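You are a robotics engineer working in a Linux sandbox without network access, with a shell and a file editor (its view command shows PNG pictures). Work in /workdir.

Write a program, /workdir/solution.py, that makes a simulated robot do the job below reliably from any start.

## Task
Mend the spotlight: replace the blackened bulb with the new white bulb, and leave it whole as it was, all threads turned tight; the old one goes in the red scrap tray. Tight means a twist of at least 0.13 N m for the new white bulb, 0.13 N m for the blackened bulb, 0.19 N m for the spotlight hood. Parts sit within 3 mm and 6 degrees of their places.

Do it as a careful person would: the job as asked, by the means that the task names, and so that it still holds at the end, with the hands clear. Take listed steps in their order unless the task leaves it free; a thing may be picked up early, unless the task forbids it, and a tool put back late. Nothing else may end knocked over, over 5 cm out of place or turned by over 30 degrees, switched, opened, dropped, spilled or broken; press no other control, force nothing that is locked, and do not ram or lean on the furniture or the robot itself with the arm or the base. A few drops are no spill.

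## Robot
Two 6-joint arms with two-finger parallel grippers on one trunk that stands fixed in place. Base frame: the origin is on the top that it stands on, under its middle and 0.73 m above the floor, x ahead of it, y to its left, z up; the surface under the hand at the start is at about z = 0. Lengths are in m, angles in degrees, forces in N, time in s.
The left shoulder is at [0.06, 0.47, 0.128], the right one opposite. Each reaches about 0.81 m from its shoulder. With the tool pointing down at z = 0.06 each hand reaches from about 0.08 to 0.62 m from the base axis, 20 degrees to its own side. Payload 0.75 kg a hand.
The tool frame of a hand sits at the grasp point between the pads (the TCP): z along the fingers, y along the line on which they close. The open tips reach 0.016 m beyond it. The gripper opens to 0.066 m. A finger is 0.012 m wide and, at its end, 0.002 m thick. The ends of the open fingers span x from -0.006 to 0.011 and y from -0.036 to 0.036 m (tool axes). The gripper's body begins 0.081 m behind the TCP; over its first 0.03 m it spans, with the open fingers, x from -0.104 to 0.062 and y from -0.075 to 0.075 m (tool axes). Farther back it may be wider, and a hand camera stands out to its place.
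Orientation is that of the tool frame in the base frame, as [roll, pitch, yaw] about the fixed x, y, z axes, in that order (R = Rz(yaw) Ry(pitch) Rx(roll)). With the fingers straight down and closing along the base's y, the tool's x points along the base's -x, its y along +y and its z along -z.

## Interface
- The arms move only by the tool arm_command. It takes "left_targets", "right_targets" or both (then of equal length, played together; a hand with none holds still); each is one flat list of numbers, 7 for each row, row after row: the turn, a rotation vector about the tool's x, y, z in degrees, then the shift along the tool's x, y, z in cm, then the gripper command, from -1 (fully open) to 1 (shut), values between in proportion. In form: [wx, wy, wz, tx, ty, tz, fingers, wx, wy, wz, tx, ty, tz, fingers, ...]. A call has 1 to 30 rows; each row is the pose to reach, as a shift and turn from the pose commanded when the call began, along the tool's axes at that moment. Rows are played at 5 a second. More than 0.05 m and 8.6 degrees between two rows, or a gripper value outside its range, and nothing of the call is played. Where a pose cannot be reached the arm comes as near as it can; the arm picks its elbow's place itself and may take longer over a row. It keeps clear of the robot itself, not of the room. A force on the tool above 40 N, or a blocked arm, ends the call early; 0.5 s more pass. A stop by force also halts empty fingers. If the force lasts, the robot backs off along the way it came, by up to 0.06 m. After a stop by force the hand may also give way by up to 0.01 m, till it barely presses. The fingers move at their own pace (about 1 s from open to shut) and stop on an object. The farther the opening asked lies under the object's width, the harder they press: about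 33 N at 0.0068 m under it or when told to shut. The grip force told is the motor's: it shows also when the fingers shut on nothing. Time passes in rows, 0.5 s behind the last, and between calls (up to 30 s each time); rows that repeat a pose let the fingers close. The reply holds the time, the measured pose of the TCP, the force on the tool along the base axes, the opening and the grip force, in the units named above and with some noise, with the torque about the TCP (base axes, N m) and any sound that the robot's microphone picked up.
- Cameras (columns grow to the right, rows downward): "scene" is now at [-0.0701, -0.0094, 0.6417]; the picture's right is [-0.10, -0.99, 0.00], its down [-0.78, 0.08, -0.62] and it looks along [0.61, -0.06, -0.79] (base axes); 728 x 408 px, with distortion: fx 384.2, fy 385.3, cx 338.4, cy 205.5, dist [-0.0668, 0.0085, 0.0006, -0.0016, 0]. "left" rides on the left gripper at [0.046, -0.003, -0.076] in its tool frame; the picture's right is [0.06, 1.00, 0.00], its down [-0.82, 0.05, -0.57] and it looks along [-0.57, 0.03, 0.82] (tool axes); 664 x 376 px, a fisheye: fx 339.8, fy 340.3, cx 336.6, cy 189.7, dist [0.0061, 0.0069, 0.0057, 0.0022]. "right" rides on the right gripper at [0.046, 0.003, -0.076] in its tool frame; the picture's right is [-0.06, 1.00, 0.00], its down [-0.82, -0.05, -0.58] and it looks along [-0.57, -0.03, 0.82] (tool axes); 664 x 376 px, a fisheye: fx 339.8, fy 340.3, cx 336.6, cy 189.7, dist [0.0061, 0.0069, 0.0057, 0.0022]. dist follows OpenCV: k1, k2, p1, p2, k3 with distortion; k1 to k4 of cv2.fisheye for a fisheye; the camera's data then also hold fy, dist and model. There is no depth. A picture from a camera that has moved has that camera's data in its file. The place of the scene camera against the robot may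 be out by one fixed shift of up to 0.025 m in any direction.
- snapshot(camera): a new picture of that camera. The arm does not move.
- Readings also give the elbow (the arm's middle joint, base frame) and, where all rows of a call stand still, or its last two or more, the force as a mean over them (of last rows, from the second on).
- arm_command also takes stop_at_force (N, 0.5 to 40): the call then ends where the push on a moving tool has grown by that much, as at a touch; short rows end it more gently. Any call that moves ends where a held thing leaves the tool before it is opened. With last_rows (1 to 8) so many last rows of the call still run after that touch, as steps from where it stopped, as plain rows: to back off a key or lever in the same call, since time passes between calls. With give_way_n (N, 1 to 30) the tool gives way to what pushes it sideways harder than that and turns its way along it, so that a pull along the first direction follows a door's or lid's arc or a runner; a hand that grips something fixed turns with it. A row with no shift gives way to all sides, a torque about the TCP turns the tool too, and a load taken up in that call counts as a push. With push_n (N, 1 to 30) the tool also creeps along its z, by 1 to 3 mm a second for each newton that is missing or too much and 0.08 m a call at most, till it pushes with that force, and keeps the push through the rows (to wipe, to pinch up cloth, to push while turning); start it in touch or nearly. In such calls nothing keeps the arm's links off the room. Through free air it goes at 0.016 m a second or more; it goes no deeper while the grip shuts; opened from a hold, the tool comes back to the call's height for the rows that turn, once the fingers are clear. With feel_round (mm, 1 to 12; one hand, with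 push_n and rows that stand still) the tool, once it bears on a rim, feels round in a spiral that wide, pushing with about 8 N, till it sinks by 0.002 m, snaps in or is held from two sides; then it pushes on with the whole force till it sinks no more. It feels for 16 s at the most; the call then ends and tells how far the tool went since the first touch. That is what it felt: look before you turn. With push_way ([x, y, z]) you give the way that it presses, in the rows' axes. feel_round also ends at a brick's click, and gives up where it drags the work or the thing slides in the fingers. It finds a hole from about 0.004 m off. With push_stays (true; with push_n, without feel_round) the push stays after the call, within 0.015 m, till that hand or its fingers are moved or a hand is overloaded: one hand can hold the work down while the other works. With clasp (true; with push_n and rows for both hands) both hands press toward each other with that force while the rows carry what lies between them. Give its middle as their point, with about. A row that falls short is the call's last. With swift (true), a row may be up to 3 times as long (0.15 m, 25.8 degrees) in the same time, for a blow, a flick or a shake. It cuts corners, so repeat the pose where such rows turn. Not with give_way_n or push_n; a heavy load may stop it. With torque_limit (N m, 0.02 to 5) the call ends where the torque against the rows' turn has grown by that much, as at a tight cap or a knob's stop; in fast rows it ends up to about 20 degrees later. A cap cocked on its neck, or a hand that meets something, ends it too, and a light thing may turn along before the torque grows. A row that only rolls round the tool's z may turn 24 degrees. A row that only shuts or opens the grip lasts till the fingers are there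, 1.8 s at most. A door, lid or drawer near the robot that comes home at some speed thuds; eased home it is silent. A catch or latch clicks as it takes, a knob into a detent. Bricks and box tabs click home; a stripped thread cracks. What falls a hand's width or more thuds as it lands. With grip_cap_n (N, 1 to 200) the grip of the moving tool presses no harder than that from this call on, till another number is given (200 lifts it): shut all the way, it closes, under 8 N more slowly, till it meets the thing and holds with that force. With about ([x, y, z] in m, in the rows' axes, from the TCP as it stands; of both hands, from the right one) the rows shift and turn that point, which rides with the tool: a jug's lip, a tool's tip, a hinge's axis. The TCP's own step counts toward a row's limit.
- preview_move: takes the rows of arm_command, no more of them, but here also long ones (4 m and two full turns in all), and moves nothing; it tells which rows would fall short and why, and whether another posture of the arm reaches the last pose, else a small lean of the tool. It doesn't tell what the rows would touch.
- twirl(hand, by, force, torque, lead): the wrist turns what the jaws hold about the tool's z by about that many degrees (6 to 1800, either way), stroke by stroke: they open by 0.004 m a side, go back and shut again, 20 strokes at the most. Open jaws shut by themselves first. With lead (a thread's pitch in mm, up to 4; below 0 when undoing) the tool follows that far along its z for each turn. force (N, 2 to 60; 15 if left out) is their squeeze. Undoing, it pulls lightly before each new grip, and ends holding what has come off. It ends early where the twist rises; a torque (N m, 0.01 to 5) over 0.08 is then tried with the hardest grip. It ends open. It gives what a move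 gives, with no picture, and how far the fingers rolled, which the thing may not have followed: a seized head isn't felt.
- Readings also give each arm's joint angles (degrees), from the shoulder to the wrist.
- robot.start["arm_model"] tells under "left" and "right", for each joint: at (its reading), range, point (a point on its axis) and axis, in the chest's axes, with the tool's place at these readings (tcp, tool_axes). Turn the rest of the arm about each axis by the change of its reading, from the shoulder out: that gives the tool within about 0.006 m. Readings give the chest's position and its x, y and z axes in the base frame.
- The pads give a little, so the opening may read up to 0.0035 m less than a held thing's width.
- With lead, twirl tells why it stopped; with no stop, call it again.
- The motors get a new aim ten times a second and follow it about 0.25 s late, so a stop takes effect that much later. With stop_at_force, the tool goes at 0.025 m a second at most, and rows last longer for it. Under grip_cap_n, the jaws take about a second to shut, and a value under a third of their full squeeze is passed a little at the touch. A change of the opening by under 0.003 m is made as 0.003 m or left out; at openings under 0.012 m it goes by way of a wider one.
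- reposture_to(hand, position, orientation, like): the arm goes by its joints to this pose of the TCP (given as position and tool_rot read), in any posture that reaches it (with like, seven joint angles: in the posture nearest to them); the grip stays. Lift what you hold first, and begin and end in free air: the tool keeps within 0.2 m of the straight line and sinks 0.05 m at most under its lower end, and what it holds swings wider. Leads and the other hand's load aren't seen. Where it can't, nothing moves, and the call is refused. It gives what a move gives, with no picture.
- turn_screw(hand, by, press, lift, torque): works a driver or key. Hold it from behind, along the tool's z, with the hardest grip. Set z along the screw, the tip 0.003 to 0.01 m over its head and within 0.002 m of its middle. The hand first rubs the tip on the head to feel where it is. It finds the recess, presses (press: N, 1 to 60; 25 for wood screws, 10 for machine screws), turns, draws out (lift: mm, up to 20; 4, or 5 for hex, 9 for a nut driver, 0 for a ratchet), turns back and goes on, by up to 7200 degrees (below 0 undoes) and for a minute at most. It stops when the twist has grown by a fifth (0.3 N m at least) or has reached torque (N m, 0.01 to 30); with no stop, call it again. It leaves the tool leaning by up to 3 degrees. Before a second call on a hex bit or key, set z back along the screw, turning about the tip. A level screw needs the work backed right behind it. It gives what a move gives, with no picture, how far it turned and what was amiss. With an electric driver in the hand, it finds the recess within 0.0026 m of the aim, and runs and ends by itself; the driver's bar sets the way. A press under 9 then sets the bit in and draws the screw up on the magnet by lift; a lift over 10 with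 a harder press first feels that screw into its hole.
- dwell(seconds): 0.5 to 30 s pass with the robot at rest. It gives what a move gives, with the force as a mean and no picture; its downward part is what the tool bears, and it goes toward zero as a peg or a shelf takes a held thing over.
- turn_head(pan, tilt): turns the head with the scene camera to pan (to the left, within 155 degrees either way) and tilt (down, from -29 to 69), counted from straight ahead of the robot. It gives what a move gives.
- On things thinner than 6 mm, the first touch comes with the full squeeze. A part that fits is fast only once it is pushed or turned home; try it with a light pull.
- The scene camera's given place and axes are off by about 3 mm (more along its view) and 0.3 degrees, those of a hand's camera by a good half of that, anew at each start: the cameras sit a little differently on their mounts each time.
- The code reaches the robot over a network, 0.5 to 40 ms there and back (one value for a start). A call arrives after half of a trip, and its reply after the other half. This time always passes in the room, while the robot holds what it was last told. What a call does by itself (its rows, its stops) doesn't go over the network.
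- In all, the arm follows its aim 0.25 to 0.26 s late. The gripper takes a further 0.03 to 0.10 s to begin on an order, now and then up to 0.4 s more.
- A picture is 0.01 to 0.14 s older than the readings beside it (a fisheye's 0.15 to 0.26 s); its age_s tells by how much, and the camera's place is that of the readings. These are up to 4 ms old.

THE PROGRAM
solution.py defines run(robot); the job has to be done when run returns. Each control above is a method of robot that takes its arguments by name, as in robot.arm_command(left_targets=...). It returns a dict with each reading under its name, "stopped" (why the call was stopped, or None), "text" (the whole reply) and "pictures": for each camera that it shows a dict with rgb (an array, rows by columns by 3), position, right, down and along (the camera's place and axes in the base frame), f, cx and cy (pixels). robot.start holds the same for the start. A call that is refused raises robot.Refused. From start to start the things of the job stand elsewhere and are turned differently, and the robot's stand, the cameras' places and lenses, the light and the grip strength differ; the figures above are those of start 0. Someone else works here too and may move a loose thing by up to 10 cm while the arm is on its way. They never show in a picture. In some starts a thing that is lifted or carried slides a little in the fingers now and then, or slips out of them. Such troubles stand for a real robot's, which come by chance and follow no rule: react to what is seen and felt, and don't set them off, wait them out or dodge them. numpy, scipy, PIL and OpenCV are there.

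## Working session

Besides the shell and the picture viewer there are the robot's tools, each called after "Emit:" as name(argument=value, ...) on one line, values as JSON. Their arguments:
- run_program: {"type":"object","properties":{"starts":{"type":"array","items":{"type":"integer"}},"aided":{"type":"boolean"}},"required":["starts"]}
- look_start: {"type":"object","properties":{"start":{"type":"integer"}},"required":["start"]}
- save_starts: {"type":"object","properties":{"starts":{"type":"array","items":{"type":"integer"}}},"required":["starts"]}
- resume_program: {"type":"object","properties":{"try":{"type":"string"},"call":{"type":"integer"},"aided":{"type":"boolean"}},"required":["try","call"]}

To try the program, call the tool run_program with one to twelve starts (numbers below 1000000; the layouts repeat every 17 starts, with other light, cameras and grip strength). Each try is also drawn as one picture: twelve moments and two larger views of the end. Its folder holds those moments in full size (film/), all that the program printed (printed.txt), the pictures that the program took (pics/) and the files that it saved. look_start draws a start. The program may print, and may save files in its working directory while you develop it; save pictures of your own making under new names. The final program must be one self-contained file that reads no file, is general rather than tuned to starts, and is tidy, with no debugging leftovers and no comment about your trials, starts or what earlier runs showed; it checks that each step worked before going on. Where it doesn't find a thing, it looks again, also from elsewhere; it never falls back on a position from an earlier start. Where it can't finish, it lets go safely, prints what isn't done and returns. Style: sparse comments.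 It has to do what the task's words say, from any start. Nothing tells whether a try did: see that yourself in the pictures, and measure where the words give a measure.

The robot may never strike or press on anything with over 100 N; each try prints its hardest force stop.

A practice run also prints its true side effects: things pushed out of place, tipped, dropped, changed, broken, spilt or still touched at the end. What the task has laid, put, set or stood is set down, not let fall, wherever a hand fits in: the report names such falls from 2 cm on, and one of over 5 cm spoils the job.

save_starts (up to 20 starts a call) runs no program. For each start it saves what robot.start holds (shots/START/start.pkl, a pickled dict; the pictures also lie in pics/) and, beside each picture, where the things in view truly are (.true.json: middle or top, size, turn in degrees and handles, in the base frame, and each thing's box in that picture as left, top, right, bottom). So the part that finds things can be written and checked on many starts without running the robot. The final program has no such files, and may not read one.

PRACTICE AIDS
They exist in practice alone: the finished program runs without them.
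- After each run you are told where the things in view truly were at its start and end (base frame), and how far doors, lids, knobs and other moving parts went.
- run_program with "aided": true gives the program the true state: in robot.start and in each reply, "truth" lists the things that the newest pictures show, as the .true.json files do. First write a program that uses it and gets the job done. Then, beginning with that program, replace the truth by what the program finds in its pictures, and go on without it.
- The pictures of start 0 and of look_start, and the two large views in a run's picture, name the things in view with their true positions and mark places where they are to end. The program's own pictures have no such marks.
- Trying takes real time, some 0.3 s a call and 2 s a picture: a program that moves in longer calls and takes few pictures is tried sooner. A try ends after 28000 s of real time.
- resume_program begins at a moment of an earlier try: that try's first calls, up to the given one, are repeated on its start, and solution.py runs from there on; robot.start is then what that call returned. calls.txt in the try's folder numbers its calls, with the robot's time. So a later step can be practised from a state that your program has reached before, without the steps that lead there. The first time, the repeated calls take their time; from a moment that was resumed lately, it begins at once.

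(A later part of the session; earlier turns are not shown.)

```bash
cd /workdir; ls; wc -l src/*; cat build.sh
```

```text
build.sh
dev
pics
runs
shots
solution.py
src
start0
versions
  151 src/10_geometry.py
  247 src/20_view.py
  205 src/30_shapes.py
  120 src/35_survey.py
  212 src/40_arm.py
  740 src/50_job.py
 1675 total
#!/bin/bash
# dev build: build.sh [extra file];  final: build.sh final
cd /workdir
if [ "$1" = final ]; then cat src/*.py | grep -v '# DEV$' > solution.py
else cat src/*.py $@ dev/rec.py > solution.py; fi
python -m py_compile solution.py && wc -l solution.py; rm -rf __pycache__
```

```bash
cd /workdir; cat src/50_job.py
```

```text
def best_plan(plans):
    return max(plans, key=lambda plan: plan[0])


def shows_brass(view, pose):
    """Whether the picture has the collar's colour where its wall should be."""
    facing = circle(48)[circle(48) @ pose.local(view.p) > COLLAR.radius + 0.008]
    uv = view.project(pose.at(np.vstack([facing * COLLAR.radius + Z * z for z in (0.006, 0.012, 0.018)])))
    warmth = np.float32((view.rgb[..., 0] + 4.0) / (view.rgb[..., 2] + 4.0))
    wall = sample(warmth, uv[sample(view.clear, uv) > 0.5])
    return len(wall) < 10 or np.median(wall) > 1.07 * np.median(warmth)


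def make_out(view, part, p):
    """How the part lies near p, and how well the picture agrees. An underside passes for a top, but not the reverse."""
    shape, slack = part.shape, (0.01, 10)

    def fit(guesses):
        return polish(view, shape, locate(view, shape, guesses, 0.025, slack, count=24), slack)
    pose, score = fit(part.likely_poses(p))
    if shape.underside and pose.axis[2] > 0.5:
        upturned = fit([pose @ Pose(Z * shape.height, turn(X * 180))])
        if upturned[1] > 0.78 * score:
            return upturned
    return pose, score


class Job:
    def __init__(self, robot):
        self.robot = robot
        self.arms = [Arm(robot, side) for side in ('left', 'right')]
        self.hood = Part('hood', HOOD, 0.0305, HOOD_SEAT, 33, HOOD_PITCH, 0.42, tilts=(0, 90, 180))
        self.optics = [Part('lens on its collar', LENS_ON_COLLAR, 0.0185, NECK_TOP, 22)]
        self.old, self.new = Bulb('blackened bulb', OLD_BULB), Bulb('new bulb', NEW_BULB)
        self.stack = [self.old, *self.optics, self.hood]
        self.parts = self.stack + [self.new]
        self.head_shift = np.zeros(3)
        self.lamp = self.tray = self.holder = self.survey = self.heights = self.worker = None

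    # What stands where

    def solids(self, but=None):
        top = max([NECK_TOP] + [part.seat + part.shape.height for part in self.stack if part is not but])
        found = [(self.lamp, solid) for solid in (Solid(0, 0, 0, 0, 0.029, top), *FOOT_SOLIDS, PLATE_SOLID)]
        if self.tray:
            found += [(self.tray, solid) for solid in TRAY_WALLS + [TRAY_FLOOR]]
        if self.holder:
            found += [(self.holder, BOARD_SOLID), (self.holder, RING_SOLID)]
        return found + [part.solid() for part in self.parts if part.pose and part not in self.stack + [but]]

    def clearance(self, points, but):
        return np.min([solid.distance(pose.local(points)) for pose, solid in self.solids(but)], 0)

    def could_be_at(self, part, pose):
        """Whether that place is not known to be empty, or taken up by another thing."""
        p, waist = pose.at(Z * part.shape.height / 2), pose.at(Z * part.waist)
        if any(norm(level(p - empty)) < 0.015 for empty in part.not_at) \
                or self.clearance(level(waist, max(waist[2], 0.015)), part) < 0.004:
            return False
        among_scrap = self.old not in self.parts and TRAY_FLOOR.distance(self.tray.local(level(p))) < 0
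        return self.clearance(level(p, np.clip(p[2], 0.015, 0.034)), part) > 0 and not among_scrap

    def hulls(self):
        return [pose.at(solid.hull()) for pose, solid in self.solids()]

    def glance(self):
        self.robot.dwell(seconds=0.5)
        view = View(self.robot.snapshot(camera='scene')['pictures']['scene'])
        view.p += self.head_shift
        keep(view)  # DEV
        return Survey(view)

    def look_round(self):
        for arm in self.arms:
            self.park(arm)
        for pan, tilt in ((0, 66), (20, 58), (-20, 58)):
            self.robot.turn_head(pan=pan, tilt=tilt)
            survey = self.glance()
            lamp, tray, view = survey.lamp(), survey.tray(), survey.view
            if lamp and tray:
                break
        else:
            raise Trouble('the spotlight or the tray is not in sight')
        self.lamp = standing(view.on_level(view.project(lamp.p), 0), lamp.yaw)
        self.worker = min(self.arms, key=lambda arm: norm(lamp.p - arm.chain.shoulder) - 0.04 * (arm is self.worker))
        self.survey, self.tray, holder = survey, tray, survey.holder()
        if not (holder and self.holder and norm(holder.p - self.holder.p) < 0.012):
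            self.holder = holder
        view.blank(*self.hulls()[:1 + len(FOOT_SOLIDS)])
        self.heights = survey.heights(self.hulls())
        log('survey', self.lamp.p, self.lamp.yaw, self.tray.p, self.holder and self.holder.p)  # DEV

    def sight_whole_lamp(self, arm):
        """Where the lamp is by the arm's uncorrected readings, and these readings."""
        arm.offset = np.zeros(6)
        out = level(self.lamp.p - arm.chain.shoulder)
        for back, height in ((0.07, 0.17), (0.11, 0.2)):
            reach = min(norm(out) - back, 0.52)
            self.go(arm, Pose(level(arm.chain.shoulder, height) + reach * unit(out), pointing_down(yaw_of(out))))
            view, top = arm.look(), self.lamp.at(Z * WHOLE_LAMP.height)
            guesses = [self.lamp] + [self.lamp.turned(turn(3 * way), top) for way in circle(6)]
            seen, score = locate(view, WHOLE_LAMP, guesses, 0.045, (0.02, 5), (12, 8, 6, 4, 3, 2), 8)
            mark(view, WHOLE_LAMP, seen, score)  # DEV
            log('true_up', arm.side, score)  # DEV
            if score > 0.6:
                return seen, arm.q
        raise Trouble(f'the {arm.side} camera does not show the spotlight')

    def true_up(self):
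        """Work out the head camera's shift and the arms' joint errors from a look at the lamp by each hand."""
        looks = [(arm, *self.sight_whole_lamp(arm)) for arm in self.arms]
        places = [seen.turned(self.lamp.R @ seen.R.T, arm.chain.pose(q).p).p for arm, seen, q in looks]
        shift = level(np.mean(places, 0) - self.lamp.p)
        self.head_shift, self.lamp = self.head_shift + shift, self.lamp.shifted(shift)
        for arm, seen, q in looks:
            true = arm.chain.follow(*(self.lamp @ seen.inverse() @ arm.chain.pose(q)), q)
            log('offset', arm.side, None if true is None else true - q, 1000 * self.head_shift)  # DEV
            if true is None or np.abs(true - q).max() > 10:
                raise Trouble('the spotlight has been moved')
            arm.offset = true - q

    # Moving

    def park(self, arm):
        home = Pose(np.array([0.28, arm.chain.shoulder[1], 0.24]), pointing_down(0))
        if norm(arm.pose.p - home.p) > 0.04:
            arm.travel(home)

    def go(self, arm, goal):
        self.park(self.other(arm))
        arm.travel(goal)

    def other(self, arm):
        return self.arms[arm is self.arms[0]]

    def nearest_arm(self, p):
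        return min(self.arms, key=lambda arm: norm(p - arm.chain.shoulder))

    def reaches_lamp(self, arm):
        return arm is self.worker or norm(level(self.lamp.p - arm.chain.shoulder)) < 0.54

    def ease(self, arm, tool, part):
        """How well the arm can hold this pose with its fingers open round the part; -inf if not at all."""
        lean = angle(tool.axis, -Z)
        if lean > 58:
            return -np.inf
        fingers = np.vstack([finger_hull(side, part.opening) for side in (1, -1)])
        points = tool.at(np.vstack([fingers, HAND]))
        from_post = norm(points[:, :2], axis=1) - 0.03
        gaps = np.min([self.clearance(points, part), points[:, 2] - in_grid(self.heights, points), from_post], 0)
        gap = min(gaps[:len(fingers)].min(), gaps[len(fingers):].min() / 3, 0.008)
        q = arm.solve(tool) if gap > 0.0015 else None
        stretch = norm(tool.at(-0.2 * Z) - arm.chain.shoulder)
        if q is None or not (0.24 < stretch < 0.585 and 22 < q[4] < 117 and abs(q[5]) < 166):
            return -np.inf
        if arm.solve(tool.shifted(-0.048 * tool.axis)) is None:
            return -np.inf
        strain = abs(q[3]) / 200 + (q[4] / 70 - 1) ** 4 + (q[5] / 200) ** 4 + max(stretch - 0.55, 0) / 0.04
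        return gap / 0.004 - lean / 100 - strain - sum(2 * (way @ tool.R[:, 1]) ** 4 for way in part.missed_along)

    def easiest(self, arm, part, poses, grip, lifts=(0,)):
        """Of the part's poses, each spun every way about its axis, the one that suits the arm best."""
        plans = []
        for pose, by in product(poses, range(0, 360, 12)):
            tool = pose.spun(by) @ grip.inverse()
            ease = min(self.ease(arm, tool.shifted(lift * Z), part) for lift in lifts)
            plans.append((ease + 0.05 * (by == 0), pose.spun(by)))
        return best_plan(plans)

    # Seeing parts

    def hover(self, arm, part, p, aside=0.0, lean=0.0):
        """Hold the hand over p, or that far beside it; tells whether it can."""
        ways = [Pose(np.array([-0.02, y, 0]), part.grip(lean).R) for y in {aside, -aside}]
        ease, place, way = best_plan((*self.easiest(arm, part, [standing(p)], way), way) for way in ways)
        if ease > -np.inf:
            self.go(arm, place @ way.inverse())
        return ease > -np.inf

    def inspect(self, part, places):
        """Look down on these places till the part shows plainly; failing that, take the best that was seen."""
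        best, found = 0.5, None
        for p, height in ((p, height) for p in places for height in (0.1, 0.15)):
            arm = self.nearest_arm(p)
            if any(self.hover(arm, part, level(p, height), lean=lean) for lean in (0, -25)):
                view = arm.look()
                pose, score = make_out(view, part, p)
                mark(view, part.shape, pose, score)  # DEV
                log('inspect', part.name, score, pose.at(Z * 0.032), yaw_of(pose.axis), angle(pose.axis, Z))  # DEV
                if part.shape is LENS_ON_COLLAR and score > 0.55 and not shows_brass(view, pose):
                    part.pose = pose
                    self.part_optics()
                bottom = pose.at(part.shape.hulls())[..., 2].min()
                if score > best and -0.016 < bottom < 0.042 and self.could_be_at(part, pose) \
                        and agrees_all_round(view, part.shape, pose):
                    best, found = score, pose.shifted(max(-bottom, 0) * Z)
                    self.sight_holder(view, found.p)
            if best > 0.575:
                break
        part.pose = found

    def sight_holder(self, view, near):
        """Place the bulb holder by the same picture as the part that lies next to it."""
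        if self.holder and norm(self.holder.p - near) < 0.1:
            seen, score = locate(view, HOLDER, [self.holder], 0.015, (0.004, 1))
            log('holder', score, 1000 * (seen.p - self.holder.p))  # DEV
            if score > 0.7:
                self.holder = standing(level(seen.p))

    def likely_places(self, part):
        """The likeliest places in the last picture of the table, then those from a thorough new look."""
        yield from part.maybe_at
        for thorough in (False, True):
            if thorough:
                self.look_round()
            places = self.survey.strays(self.hulls(), self.heights)
            if thorough:
                places += self.survey.clutter(self.heights)
            poses = [pose for pose in self.survey.candidates(part, places, self.lamp.p) if self.could_be_at(part, pose)]
            yield from (pose.at(Z * part.waist) for pose in poses[:6 if thorough else 2])

    def find(self, part):
        self.inspect(part, self.likely_places(part))
        if part.shape is LENS_ON_COLLAR and not part.stands_on_table(5):
            self.part_optics()
        if part.pose is None:
            part.not_at = []
            raise Trouble(f'the {part.name} is not in sight')

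    def part_optics(self):
        """From here on, handle the lens and its collar one by one. The collar has to be sought."""
        before, arm = self.optics[-1], self.holding(self.optics[-1])
        collar = Ring('collar', COLLAR, 0.014, NECK_TOP, 22, tilts=(0, 90))
        lens = Ring('lens', LENS, 0.013, LENS_TOP - LENS.height, 18, tilts=(0, 90, 180))
        self.stack, self.parts = ([part for part in parts if part not in self.optics]
                                  for parts in (self.stack, self.parts + [collar, lens]))
        self.optics[:] = collar, lens
        on_top = standing(Z * (lens.seat - before.seat))
        if arm:
            arm.held, arm.grip = lens, arm.grip @ on_top
        elif before.pose:
            seen = before.pose @ on_top
            collar.maybe_at = lens.maybe_at = [seen.p]
            lens.pose = seen if seen.p[2] > 0.02 else None
        raise Trouble('the lens has come off its collar')

    def lamp_shape(self):
        return lamp_with(self.stack[-1].shape, self.stack[-1].seat + self.stack[-1].proud) if self.stack else OPEN_LAMP

    def look_on_lamp(self, lost):
        """See whether one of the lost parts has fallen into its place, or is perched above it."""
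        self.hover(self.worker, self.hood, level(self.lamp.p, 0.18))
        view, slack = self.worker.look(), (0.006, 10)

        def agreement(shape):
            return locate(view, shape, [self.lamp], 0.015, (0.004, 1))[1]
        fits = [(agreement(self.lamp_shape()), None, None)]
        fits += [(agreement(lamp_with(part.shape, part.threshold)), part, None) for part in lost]
        for part in (part for part in lost if not isinstance(part, Bulb)):
            perches = [leaning(self.lamp.at(Z * z), 0, yaw, tilt) for z in np.arange(0.075, 0.12, 0.007)
                       for tilt in (0, 14) for yaw in range(0, 360, 60 if tilt else 360)]
            pose, score = polish(view, part.shape, locate(view, part.shape, perches, 0.02, slack, count=12), slack)
            if pose.p[2] > part.threshold + 0.006 or angle(pose.axis, Z) > 6:
                fits.append((score, part, pose))
            mark(view, part.shape, pose, score)  # DEV
        log('on lamp', [part.name for part in lost], [fit[0] for fit in fits])  # DEV
        score, part, perch = best_plan(fits)
        if score < 0.5:
            raise Trouble('something unknown lies on the spotlight')
        if perch:
            part.pose = perch
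        elif part:
            self.put_on_stack(part)

    def put_on_stack(self, part):
        self.stack.append(part)
        part.proud = part.threshold - part.seat

    def sight_lamp_past(self, arm, shape, span, heights=(0,), least=0.38):
        """See where the lamp is, looking past the held part."""
        view = arm.look()
        if not self.sight_held(arm, view):
            raise Trouble(f'the {arm.held.name} does not sit right in the fingers')
        view.blank(*arm.load.at(arm.held.shape.hulls()))
        lamp, score = locate(view, shape, [self.lamp.shifted(z * Z) for z in heights], span, (0.003, 0.5), count=24)
        mark(view, shape, lamp, score)  # DEV
        log('lamp', score, 1000 * lamp.at(Z * NECK_TOP), 1000 * self.lamp.p, angle(lamp.axis, Z))  # DEV
        if score < least:
            raise Trouble('the spotlight is not where it was')
        return lamp

    def approach_lamp(self, arm):
        """Carry the held part to the lamp, and see that this still stands in its place."""
< truncated lines 296-414 >
... z), yaw_of(arm.chain.shoulder - self.lamp.p) - wrist)

    def take_off(self, arm, part):
        self.grasp(arm, part, self.over_lamp(arm, part.seat + part.proud, 150 if part.pitch else 0), part.grip())
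        if part.pitch:
            self.unscrew(arm, part)
        self.stack.remove(part)
        self.lift(arm)

    def unscrew(self, arm, part):
        for stroke in range(10):
            if stroke:
                self.regrip(arm, 155)
            elif part.proud < 1.5 * part.pitch:
                arm.roll(-60, -part.pitch / 6, 6)
            elif not arm.feel(0.007, 7):
                return
            by = -155 - arm.wrist
            free = arm.roll(by, part.pitch * by / 360, torque_limit=0.2)
            nearly_off = part.proud > (TURNS - 1.1) * part.pitch or stroke > 2
            if (nearly_off or not free) and not arm.feel(0.007, 7):
                return
        raise Trouble(f'the {part.name} does not come off')

    def set_down(self, arm, pose):
        self.go(arm, pose.shifted(0.04 * Z) @ arm.grip.inverse())
        if self.sight_held(arm, arm.look()):
            if angle(arm.load.axis, pose.axis) > 12:
                raise Trouble(f'the {arm.held.name} has slid in the fingers')
            arm.settle(pose.shifted(0.012 * Z) @ arm.grip.inverse(), 0.003)
        arm.feel(pose.p[2] - arm.load.p[2] - (0.007 if isinstance(arm.held, Bulb) else 0.014), 4)
        log('touch', 1000 * (arm.load.p - pose.p))  # DEV
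        self.release(arm)
        self.withdraw(arm)

    def free_spots(self, arm, taker):
        """Roomy places near the arm that both it and taker reach, the best first."""
        room = np.minimum(self.survey.room(), self.clearance(GRID, arm.held))
        merit = 8 * np.minimum(room, 0.08) - norm(GRID - level(arm.pose.p), axis=-1)
        if self.new.pose and self.new not in self.stack + [arm.held]:
            behind = level(self.new.pose.p) + 0.14 * unit(level(self.new.pose.axis))
            merit += 3 * np.minimum(norm(GRID - behind, axis=-1), 0.15)
        usable = (room > 0.05) & (norm(GRID, axis=-1) > 0.17) & (GRID[..., 0] > 0.06)
        for one, farthest in ((arm, 0.6), (taker, 0.51)):
            reach = norm(GRID - level(one.chain.shoulder), axis=-1)
            usable &= (0.23 < reach) & (reach < farthest)
        merit[~usable] = -9
        for _ in range(4):
            if merit.max() > -9:
                spot = GRID[np.unravel_index(merit.argmax(), merit.shape)]
                merit[norm(GRID - spot, axis=-1) < 0.05] = -9
                yield spot

    def holding(self, part):
        return next((arm for arm in self.arms if arm.held is part), None)

    def is_lost(self, part):
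        return not (part.pose or part in self.stack or self.holding(part))

    def pick_up(self, part, ways):
        """Take a loose part in the easiest of these ways (arm, grip, merit); gives the arm, or None."""
        plans = []
        for arm, grip, merit in ways:
            ease, pose = self.easiest(arm, part, [part.pose], grip)
            plans.append((ease + merit, arm, pose, grip))
        ease, arm, pose, grip = best_plan(plans)
        log('pick', part.name, arm.side, round(np.degrees(np.arctan2(-grip.axis[0], -grip.axis[2]))) if abs(grip.axis[1]) < 0.7 else 'ends', [plan[0] for plan in plans])  # DEV
        if ease == -np.inf:
            return None
        self.grasp(arm, part, pose, grip)
        self.lift(arm)
        return arm

    def resting_place(self, arm, taker):
        """Where to put the held part, as nearly upright as it will go, so that taker gets at it well."""
        part, best = arm.held, (-np.inf, None)
        for tilt, height in part.rests:
            next_grip = part.grip(max(tilt - 38, 0))
            for spot in self.free_spots(arm, taker):
                for pose in part.resting(spot, tilt, height + max(0.004 - arm.tip_height, 0)):
                    ease, spun = self.easiest(arm, part, [pose], arm.grip)
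                    best = best_plan([best, (ease + 2 * self.easiest(taker, part, [pose], next_grip)[0], spun)])
                log('spot', tilt, spot, best[0])  # DEV
                if best[0] > 3.2:
                    break
            if best[1]:
                return best[1]
        raise Trouble(f'there is no room to put the {part.name} down')

    def put_down(self, arm, taker):
        part, pose = arm.held, self.resting_place(arm, taker)
        self.set_down(arm, pose)
        self.inspect(part, [pose.at(Z * part.waist)])
        if part.pose is None:
            raise Trouble(f'the {part.name} is not where it was put')

    def fetch(self, part, ways, suits):
        """Gives an arm that holds the part in a grip that suits, putting it down between grips if need be."""
        taker = max(ways, key=lambda way: way[2])[0]
        able = [arm for arm, _, merit in ways if merit > -np.inf]
        anyhow = [(arm, grip, merit) for arm in self.arms for grip, merit in part.all_grips()]
        for _ in range(5):
            if part in self.stack:
                self.take_off(taker if self.reaches_lamp(taker) else self.worker, part)
            if self.is_lost(part):
                self.find(part)
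            arm = self.holding(part) or self.pick_up(part, ways) or self.pick_up(part, anyhow)
            if arm is None:
                break
            if suits(arm):
                return arm
            self.put_down(arm, arm if arm in able else taker)
        part.pose = None
        raise Trouble(f'the {part.name} cannot be taken')

    # The steps

    def get_bearings(self):
        for arm in self.arms:
            if arm.mount is None:
                self.park(arm)
                arm.anchor()
                arm.find_camera()
        self.look_round()
        self.true_up()
        before, self.holder, self.worker = self.lamp.p, None, None
        self.look_round()
        log('lamp again', 1000 * (self.lamp.p - before))  # DEV
        if norm(self.lamp.p - before) > 0.005:
            raise Trouble('the spotlight has been moved')
        self.find(self.new)

    def set_aside(self, parts):
        """Stand these parts on the table, the uppermost first."""
        for part in parts[::-1]:
            if self.is_lost(part):
                self.find(part)
            if self.holding(part) or not part.stands_on_table(35):
                self.put_down(self.fetch(part, [(self.worker, part.grip(), 0)], lambda arm: True), self.worker)

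    def into_tray(self, arm):
        """The best way for the arm to lay the bulb in the tray."""
        plans = []
        for tilt in (35, 45, 52, 72):
            poses = [leaning(self.tray.at(Z * tilt / 8000) - 0.025 * heading(yaw), 0, yaw, tilt)
                     for yaw in range(0, 360, 20)]
            ease, pose = self.easiest(arm, self.old, poses, arm.grip)
            plans.append((ease + tilt / 40, pose))
        log('tray plan', arm.side, [plan[0] for plan in plans])  # DEV
        return best_plan(plans)

    def scrap(self):
        ways = [(self.nearest_arm(self.tray.p), self.old.grip(lean), 0) for lean in (45, 65, 80)]
        arm = self.fetch(self.old, ways, lambda arm: self.into_tray(arm)[0] > -np.inf)
        pose = self.into_tray(arm)[1]
        self.go(arm, arm.above(pose @ arm.grip.inverse()))
        if self.glance().tray_moved(self.tray):
            raise Trouble('the tray has been moved')
        self.set_down(arm, pose)
        self.old.pose = None
        self.look_round()
        if not self.survey.tray_filled(self.tray):
            raise Trouble('the blackened bulb is not in the tray')
        self.parts.remove(self.old)

    def over_socket(self, arm, grip):
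        return self.easiest(arm, self.new, [self.lamp.shifted(Z * self.new.threshold)], grip, (0, 0.05))

    def stand_bulb(self, part):
        ways = [(arm, part.grip(lean), self.over_socket(arm, part.grip(lean))[0] - abs(lean - 36) / 20)
                for arm in self.arms for lean in (30, 36, 42, 48, 54)]
        arm = self.fetch(part, ways,
                         lambda arm: part.shows_whole(arm.grip) and self.over_socket(arm, arm.grip)[0] > -np.inf)
        self.approach_lamp(arm)
        ease, upright = self.over_socket(arm, arm.grip)
        if ease == -np.inf:
            raise Trouble('the new bulb has slid in the fingers')
        self.go(arm, upright.shifted(0.055 * Z) @ arm.grip.inverse())
        for lift in (0.048, 0.02):
            arm.settle(upright.shifted(lift * Z) @ arm.grip.inverse(), 0.003)
        ahead = unit(level(arm.pose.axis))
        for offset in (None, -0.0012, -0.0035, 0.0012, -0.005):
            lamp = self.sight_lamp_past(arm, OPEN_LAMP, 0.008, np.linspace(-0.009, 0.009, 13), 0.3)
            ready = Pose(lamp.at(Z * 0.047) + (offset or 0) * ahead, lamp.R).spun_like(upright)
            arm.settle(ready @ arm.grip.inverse(), 0.002 if offset is None else 0.001)
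            if offset is not None:
                arm.feel(-0.022, 7)
                log('tip', 1000 * lamp.local((arm.pose @ arm.grip).p))  # DEV
                if lamp.local(arm.load.p)[2] < part.threshold + 0.003:
                    return self.leave_on_lamp(arm)
                arm.move(arm.pose.shifted(0.006 * Z))
        raise Trouble('the new bulb does not go into the socket')

    def leave_on_lamp(self, arm):
        self.put_on_stack(arm.held)
        self.release(arm)
        self.withdraw(arm)

    def check_seat(self, part):
        arm = self.worker
        self.go(arm, self.over_lamp(arm, part.seat + 0.045, arm.wrist) @ part.grip().inverse())
        self.sight_lamp(arm, 0.005)
        if part.proud < -0.0035:
            self.part_optics()
        if part.proud > 0.0027:
            self.take_off(arm, part)
            raise Trouble(f'the {part.name} did not sit on its seat')

    def tighten(self, part):
        arm = self.worker
        self.grasp(arm, part, self.over_lamp(arm, part.seat + part.proud, -50), part.grip())
        for _ in range(12):
            starting = part.proud > (TURNS - 0.4) * part.pitch
            if starting:
                arm.feel(-0.006, 7)
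            by = min(150 - arm.wrist, 200 if starting else 360)
            if not arm.roll(by, part.pitch * by / 360, torque_limit=0.15) and self.wring(arm, part.twist):
                self.release(arm)
                return self.withdraw(arm)
            self.regrip(arm, -155)
        raise Trouble(f'the {part.name} does not tighten')

    def wring(self, arm, twist):
        """Turn on in small steps; tells whether about that twist was reached."""
        for _ in range(22):
            arm.roll(2)
            if arm.twist > twist or arm.wrist > 165:
                break
        return arm.twist > 0.85 * twist

    def mount(self, parts):
        """Put these parts on the lamp, the lowest first."""
        if parts[0] not in self.stack:
            self.set_aside(parts[1:])
        for part in parts:
            if part not in self.stack:
                (self.stand_bulb if part is self.new else self.slip_over)(part)
            if part.pitch:
                self.tighten(part)
            if part is self.stack[-1]:
                self.check_seat(part)

    def slip_over(self, part):
        """Lower the part over the lamp's uppermost one, trying a little aside where it catches."""
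        ways = [(arm, part.grip(), 2 * (arm is self.worker)) for arm in self.arms if self.reaches_lamp(arm)]
        arm = self.fetch(part, ways, lambda arm: self.reaches_lamp(arm) and angle(arm.grip.axis, -Z) < 20)
        self.approach_lamp(arm)
        top = self.stack[-1].seat + self.stack[-1].shape.height
        self.go(arm, self.over_lamp(arm, top + 0.015, 0) @ arm.grip.inverse())
        lamp = self.sight_lamp_past(arm, LAMP_BASE, 0.01)
        self.lamp = standing(level(lamp.at(Z * 0.09)), lamp.yaw)
        middle = self.over_lamp(arm, top + 0.004, 0) @ arm.grip.inverse()
        for offset in np.vstack([[0, 0, 0], 0.001 * circle(4), 0.002 * circle(6)]):
            line = Pose(level(middle.p + offset, min(middle.p[2], arm.pose.p[2] + 0.003)), middle.R)
            arm.settle(line, 0.0005)
            arm.feel(part.seat - lamp.local(arm.load.p)[2] - 0.005, 5, line)
            if abs(lamp.local(arm.load.p)[2] - part.threshold) > 0.002:
                self.sight_held(arm, arm.look())
            log('base', 1000 * lamp.local(arm.load.p))  # DEV
            if lamp.local(arm.load.p)[2] < part.threshold + 0.0025:
                return self.leave_on_lamp(arm)
        raise Trouble(f'the {part.name} does not go on')

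    # When something goes wrong

    def free_hands(self):
        for arm in self.arms:
            arm.pause(1.5)
            if arm.held in self.stack:
                self.release(arm)
            elif arm.has_lost_hold:
                arm.held.pose, arm.held = None, None
                arm.jaws(arm.OPEN)
            if arm.held:
                self.lift(arm)
            elif arm.pose.p[2] < arm.CRUISE - 0.01:
                self.withdraw(arm)

    def recover(self, afresh):
        """Take stock; afresh, also put down what is held, to take it in a new grip."""
        self.free_hands()
        if self.lamp is None:
            return
        self.look_round()
        lost = [part for part in self.parts if self.is_lost(part)]
        for arm in self.arms:
            if arm.held and (afresh or lost):
                self.put_down(arm, arm)
        if lost and not any(part.pose and part.pose.p[2] > NECK_TOP for part in self.parts if part not in self.stack):
            self.look_on_lamp(lost)

    def give_up(self):
        try:
            self.recover(True)
            for arm in self.arms:
                self.park(arm)
        except (Trouble, self.robot.Refused) as trouble:
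            print(f'Clearing the hands: {trouble}')

    def attempt(self, name, step, *parts):
        for again in range(8):
            try:
                if again:
                    self.recover(again % 2 == 0)
                step(*parts)
                return True
            except (Trouble, self.robot.Refused) as trouble:
                log('TROUBLE', name, trouble, where(trouble))  # DEV
                print(f'Trying to {name}: {trouble}')
        return False


def run(robot):
    job = Job(robot)
    steps = [('find the things', job.get_bearings),
             ('take off the hood', job.set_aside, [job.hood]),
             ('take off the lens and collar', job.set_aside, job.optics),
             ('put the blackened bulb in the tray', job.scrap),
             ('screw the new bulb in', job.mount, [job.new]),
             ('put the collar and lens back', job.mount, job.optics),
             ('screw the hood on', job.mount, [job.hood]),
             ('clear the hands', job.look_round)]
    while steps and job.attempt(*steps[0]):
        steps.pop(0)
    if steps:
        job.give_up()
        print('Not done: ' + ', '.join(step[0] for step in steps))
```

```bash
cd /workdir; sed -n 294,416p src/50_job.py
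```

```text
    def approach_lamp(self, arm):
        """Carry the held part to the lamp, and see that this still stands in its place."""
        for aside in (0.1, 0.125, 0.15):
            if self.hover(arm, arm.held, level(self.lamp.p, arm.CRUISE), aside):
                break
        seen = self.sight_lamp_past(arm, self.lamp_shape(), 0.02)
        if norm(level(seen.at(Z * NECK_TOP) - self.lamp.p)) > 0.005:
            self.lamp = standing(level(seen.at(Z * NECK_TOP)), seen.yaw)

    def sight_loose(self, arm, part, span):
        view, guess, slack = arm.look(), part.pose, (0.004, 5)
        plumb = Z * np.sign(guess.axis[2])
        if not isinstance(part, Bulb) and angle(guess.axis, plumb) < 6:
            guess, slack = guess.turned(swing(guess.axis, plumb), guess.at(Z * part.waist)), (0.004, 0.1)
        guesses = [guess.shifted(z * Z) for z in np.linspace(-0.8, 0.8, 7) * span]
        pose, score = locate(view, part.shape, guesses, span, slack, count=12)
        mark(view, part.shape, pose, score)  # DEV
        log('sight', part.name, score, 1000 * pose.p, 1000 * (pose.p - part.pose.p), angle(pose.axis, Z))  # DEV
        if score < 0.25:
            part.not_at.append(guess.at(Z * part.shape.height / 2))
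        part.pose = pose if score > 0.38 else None
        if part.pose is None:
            raise Trouble(f'the {part.name} is not where it was')

    def sight_lamp(self, arm, span):
        """See where the lamp is, and how far its uppermost part stands proud of its seat."""
        view, part, slack = arm.look(), self.stack[-1], (0.004, 1)
        first = locate(view, lamp_with(part.shape, part.seat + part.proud), [self.lamp], span, slack)[0]
        heights = np.arange(-0.006 if part is self.optics[-1] else -0.0015, TURNS * part.pitch + 0.005, 0.00075)
        fits = [refine(view, lamp_with(part.shape, part.seat + z), first, slack, (3, 2, 2)) for z in heights]
        best = np.argmax([score for _, score in fits])
        pose, score = fits[best]
        mark(view, (part.shape, part.seat + heights[best]), pose, score)  # DEV
        log('lamp+', part.name, score, 1000 * heights[best], 1000 * pose.at(Z * 0.09), pose.yaw, angle(pose.axis, Z))  # DEV
        if score < 0.45:
            raise Trouble('the spotlight is not as it was')
        part.proud = heights[best]
        waist = pose.at(Z * (part.seat + part.proud + part.waist))
        self.lamp, part.pose = standing(level(waist), pose.yaw), standing(waist - Z * part.waist)

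    def sight_held(self, arm, view):
        """See how the part sits in the fingers now; tells whether that could be made out."""
        tool, guess, shape, slack = arm.pose, arm.load, arm.held.shape_in_hand, (0.003, 5)
        slid = [guess.turned(turn(by * tool.R[:, 1]), tool.at(0.01 * Z)).shifted(out * tool.axis)
                for by in range(-21, 22, 7) for out in np.linspace(-0.004, 0.016, 6)]
        near = refine(view, shape, guess, slack, (8, 6, 4, 3, 2, 2))
        far = polish(view, shape, locate(view, shape, slid, 0.009, slack, count=12), slack)
        doubt = 0.04 if arm.held.shows_whole(arm.grip) else 0.25
        pose, score = far if far[1] > near[1] + doubt else near
        mark(view, shape, pose, score)  # DEV
        log('held', arm.held.name, score, 1000 * (arm.pose.local(pose.p) - arm.grip.p), angle(pose.axis, guess.axis), near[1], far[1])  # DEV
        if score > 0.45:
            arm.grip = tool.inverse() @ pose.spun_like(guess)
        if shape is LENS_ON_COLLAR and arm.tip_height > 0.016:
            if arm.tip_height > COLLAR.height or not shows_brass(view, arm.load):
                self.part_optics()
        return score > 0.45

    # Taking and putting down

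    def close_in(self, arm, part, grip, span=0.003):
        """Bring the open fingers round the part by eye, and shut them."""
        for _ in range(4):
            if part in self.stack:
                self.sight_lamp(arm, span)
            else:
                self.sight_loose(arm, part, span)
            goal = part.pose.spun_like(arm.pose @ grip) @ grip.inverse()
            if norm(goal.p - arm.pose.p) > 0.008:
                span = 0.003
                arm.settle(goal.shifted(goal.axis * (goal.axis @ (arm.pose.p - goal.p))), 0.0015)
                arm.move(goal, 0.006)
            else:
                arm.settle(goal)
                break
        arm.jaws(0, grip_cap_n=part.squeeze)
        log('shut', part.name, arm.width, arm.force, 1000 * arm.pose.local(goal.p))  # DEV
        if abs(arm.width + 0.0015 - part.width_in(grip)) > 0.003:
            arm.jaws(part.opening)
            part.pose = None
            part.missed_along.append(arm.pose.R[:, 1])
            raise Trouble(f'the fingers missed the {part.name}')
        arm.held, arm.grip = part, grip

    def grasp(self, arm, part, pose, grip):
        goal = pose @ grip.inverse()
        arm.opening = part.opening
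        self.go(arm, goal.shifted(-0.045 * goal.axis))
        self.close_in(arm, part, grip, 0.015)

    def release(self, arm):
        part, arm.held = arm.held, None
        part.pose = arm.pose @ arm.grip
        arm.jaws(part.opening)

    def withdraw(self, arm):
        back = arm.pose.shifted(-0.035 * arm.pose.axis)
        if arm.solve(back) is not None:
            arm.move(back, 0.008)
        arm.rise()

    def lift(self, arm):
        part, width, raised = arm.held, arm.width, arm.pose.shifted(0.045 * Z)
        part.pose, part.maybe_at, part.not_at, part.missed_along = None, [], [], []
        if arm.pose.p[2] < arm.CRUISE - 0.01 and arm.solve(raised) is not None:
            arm.move(raised, 0.006)
        if arm.width < width - 0.0015 and arm.feel(-0.05, 4):
            self.release(arm)
            part.pose = None
            raise Trouble(f'the {part.name} has slid to the fingertips')
        arm.rise()

    def regrip(self, arm, wrist):
        part = arm.held
        self.release(arm)
        arm.roll(wrist - arm.wrist)
        self.close_in(arm, part, part.grip())

    def over_lamp(self, arm, z, wrist):
        """An upright pose on the lamp's axis that the hand grips with its wrist rolled so far."""
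        return standing(level(self.lamp.p, z), yaw_of(arm.chain.shoulder - self.lamp.p) - wrist)

    def take_off(self, arm, part):
```

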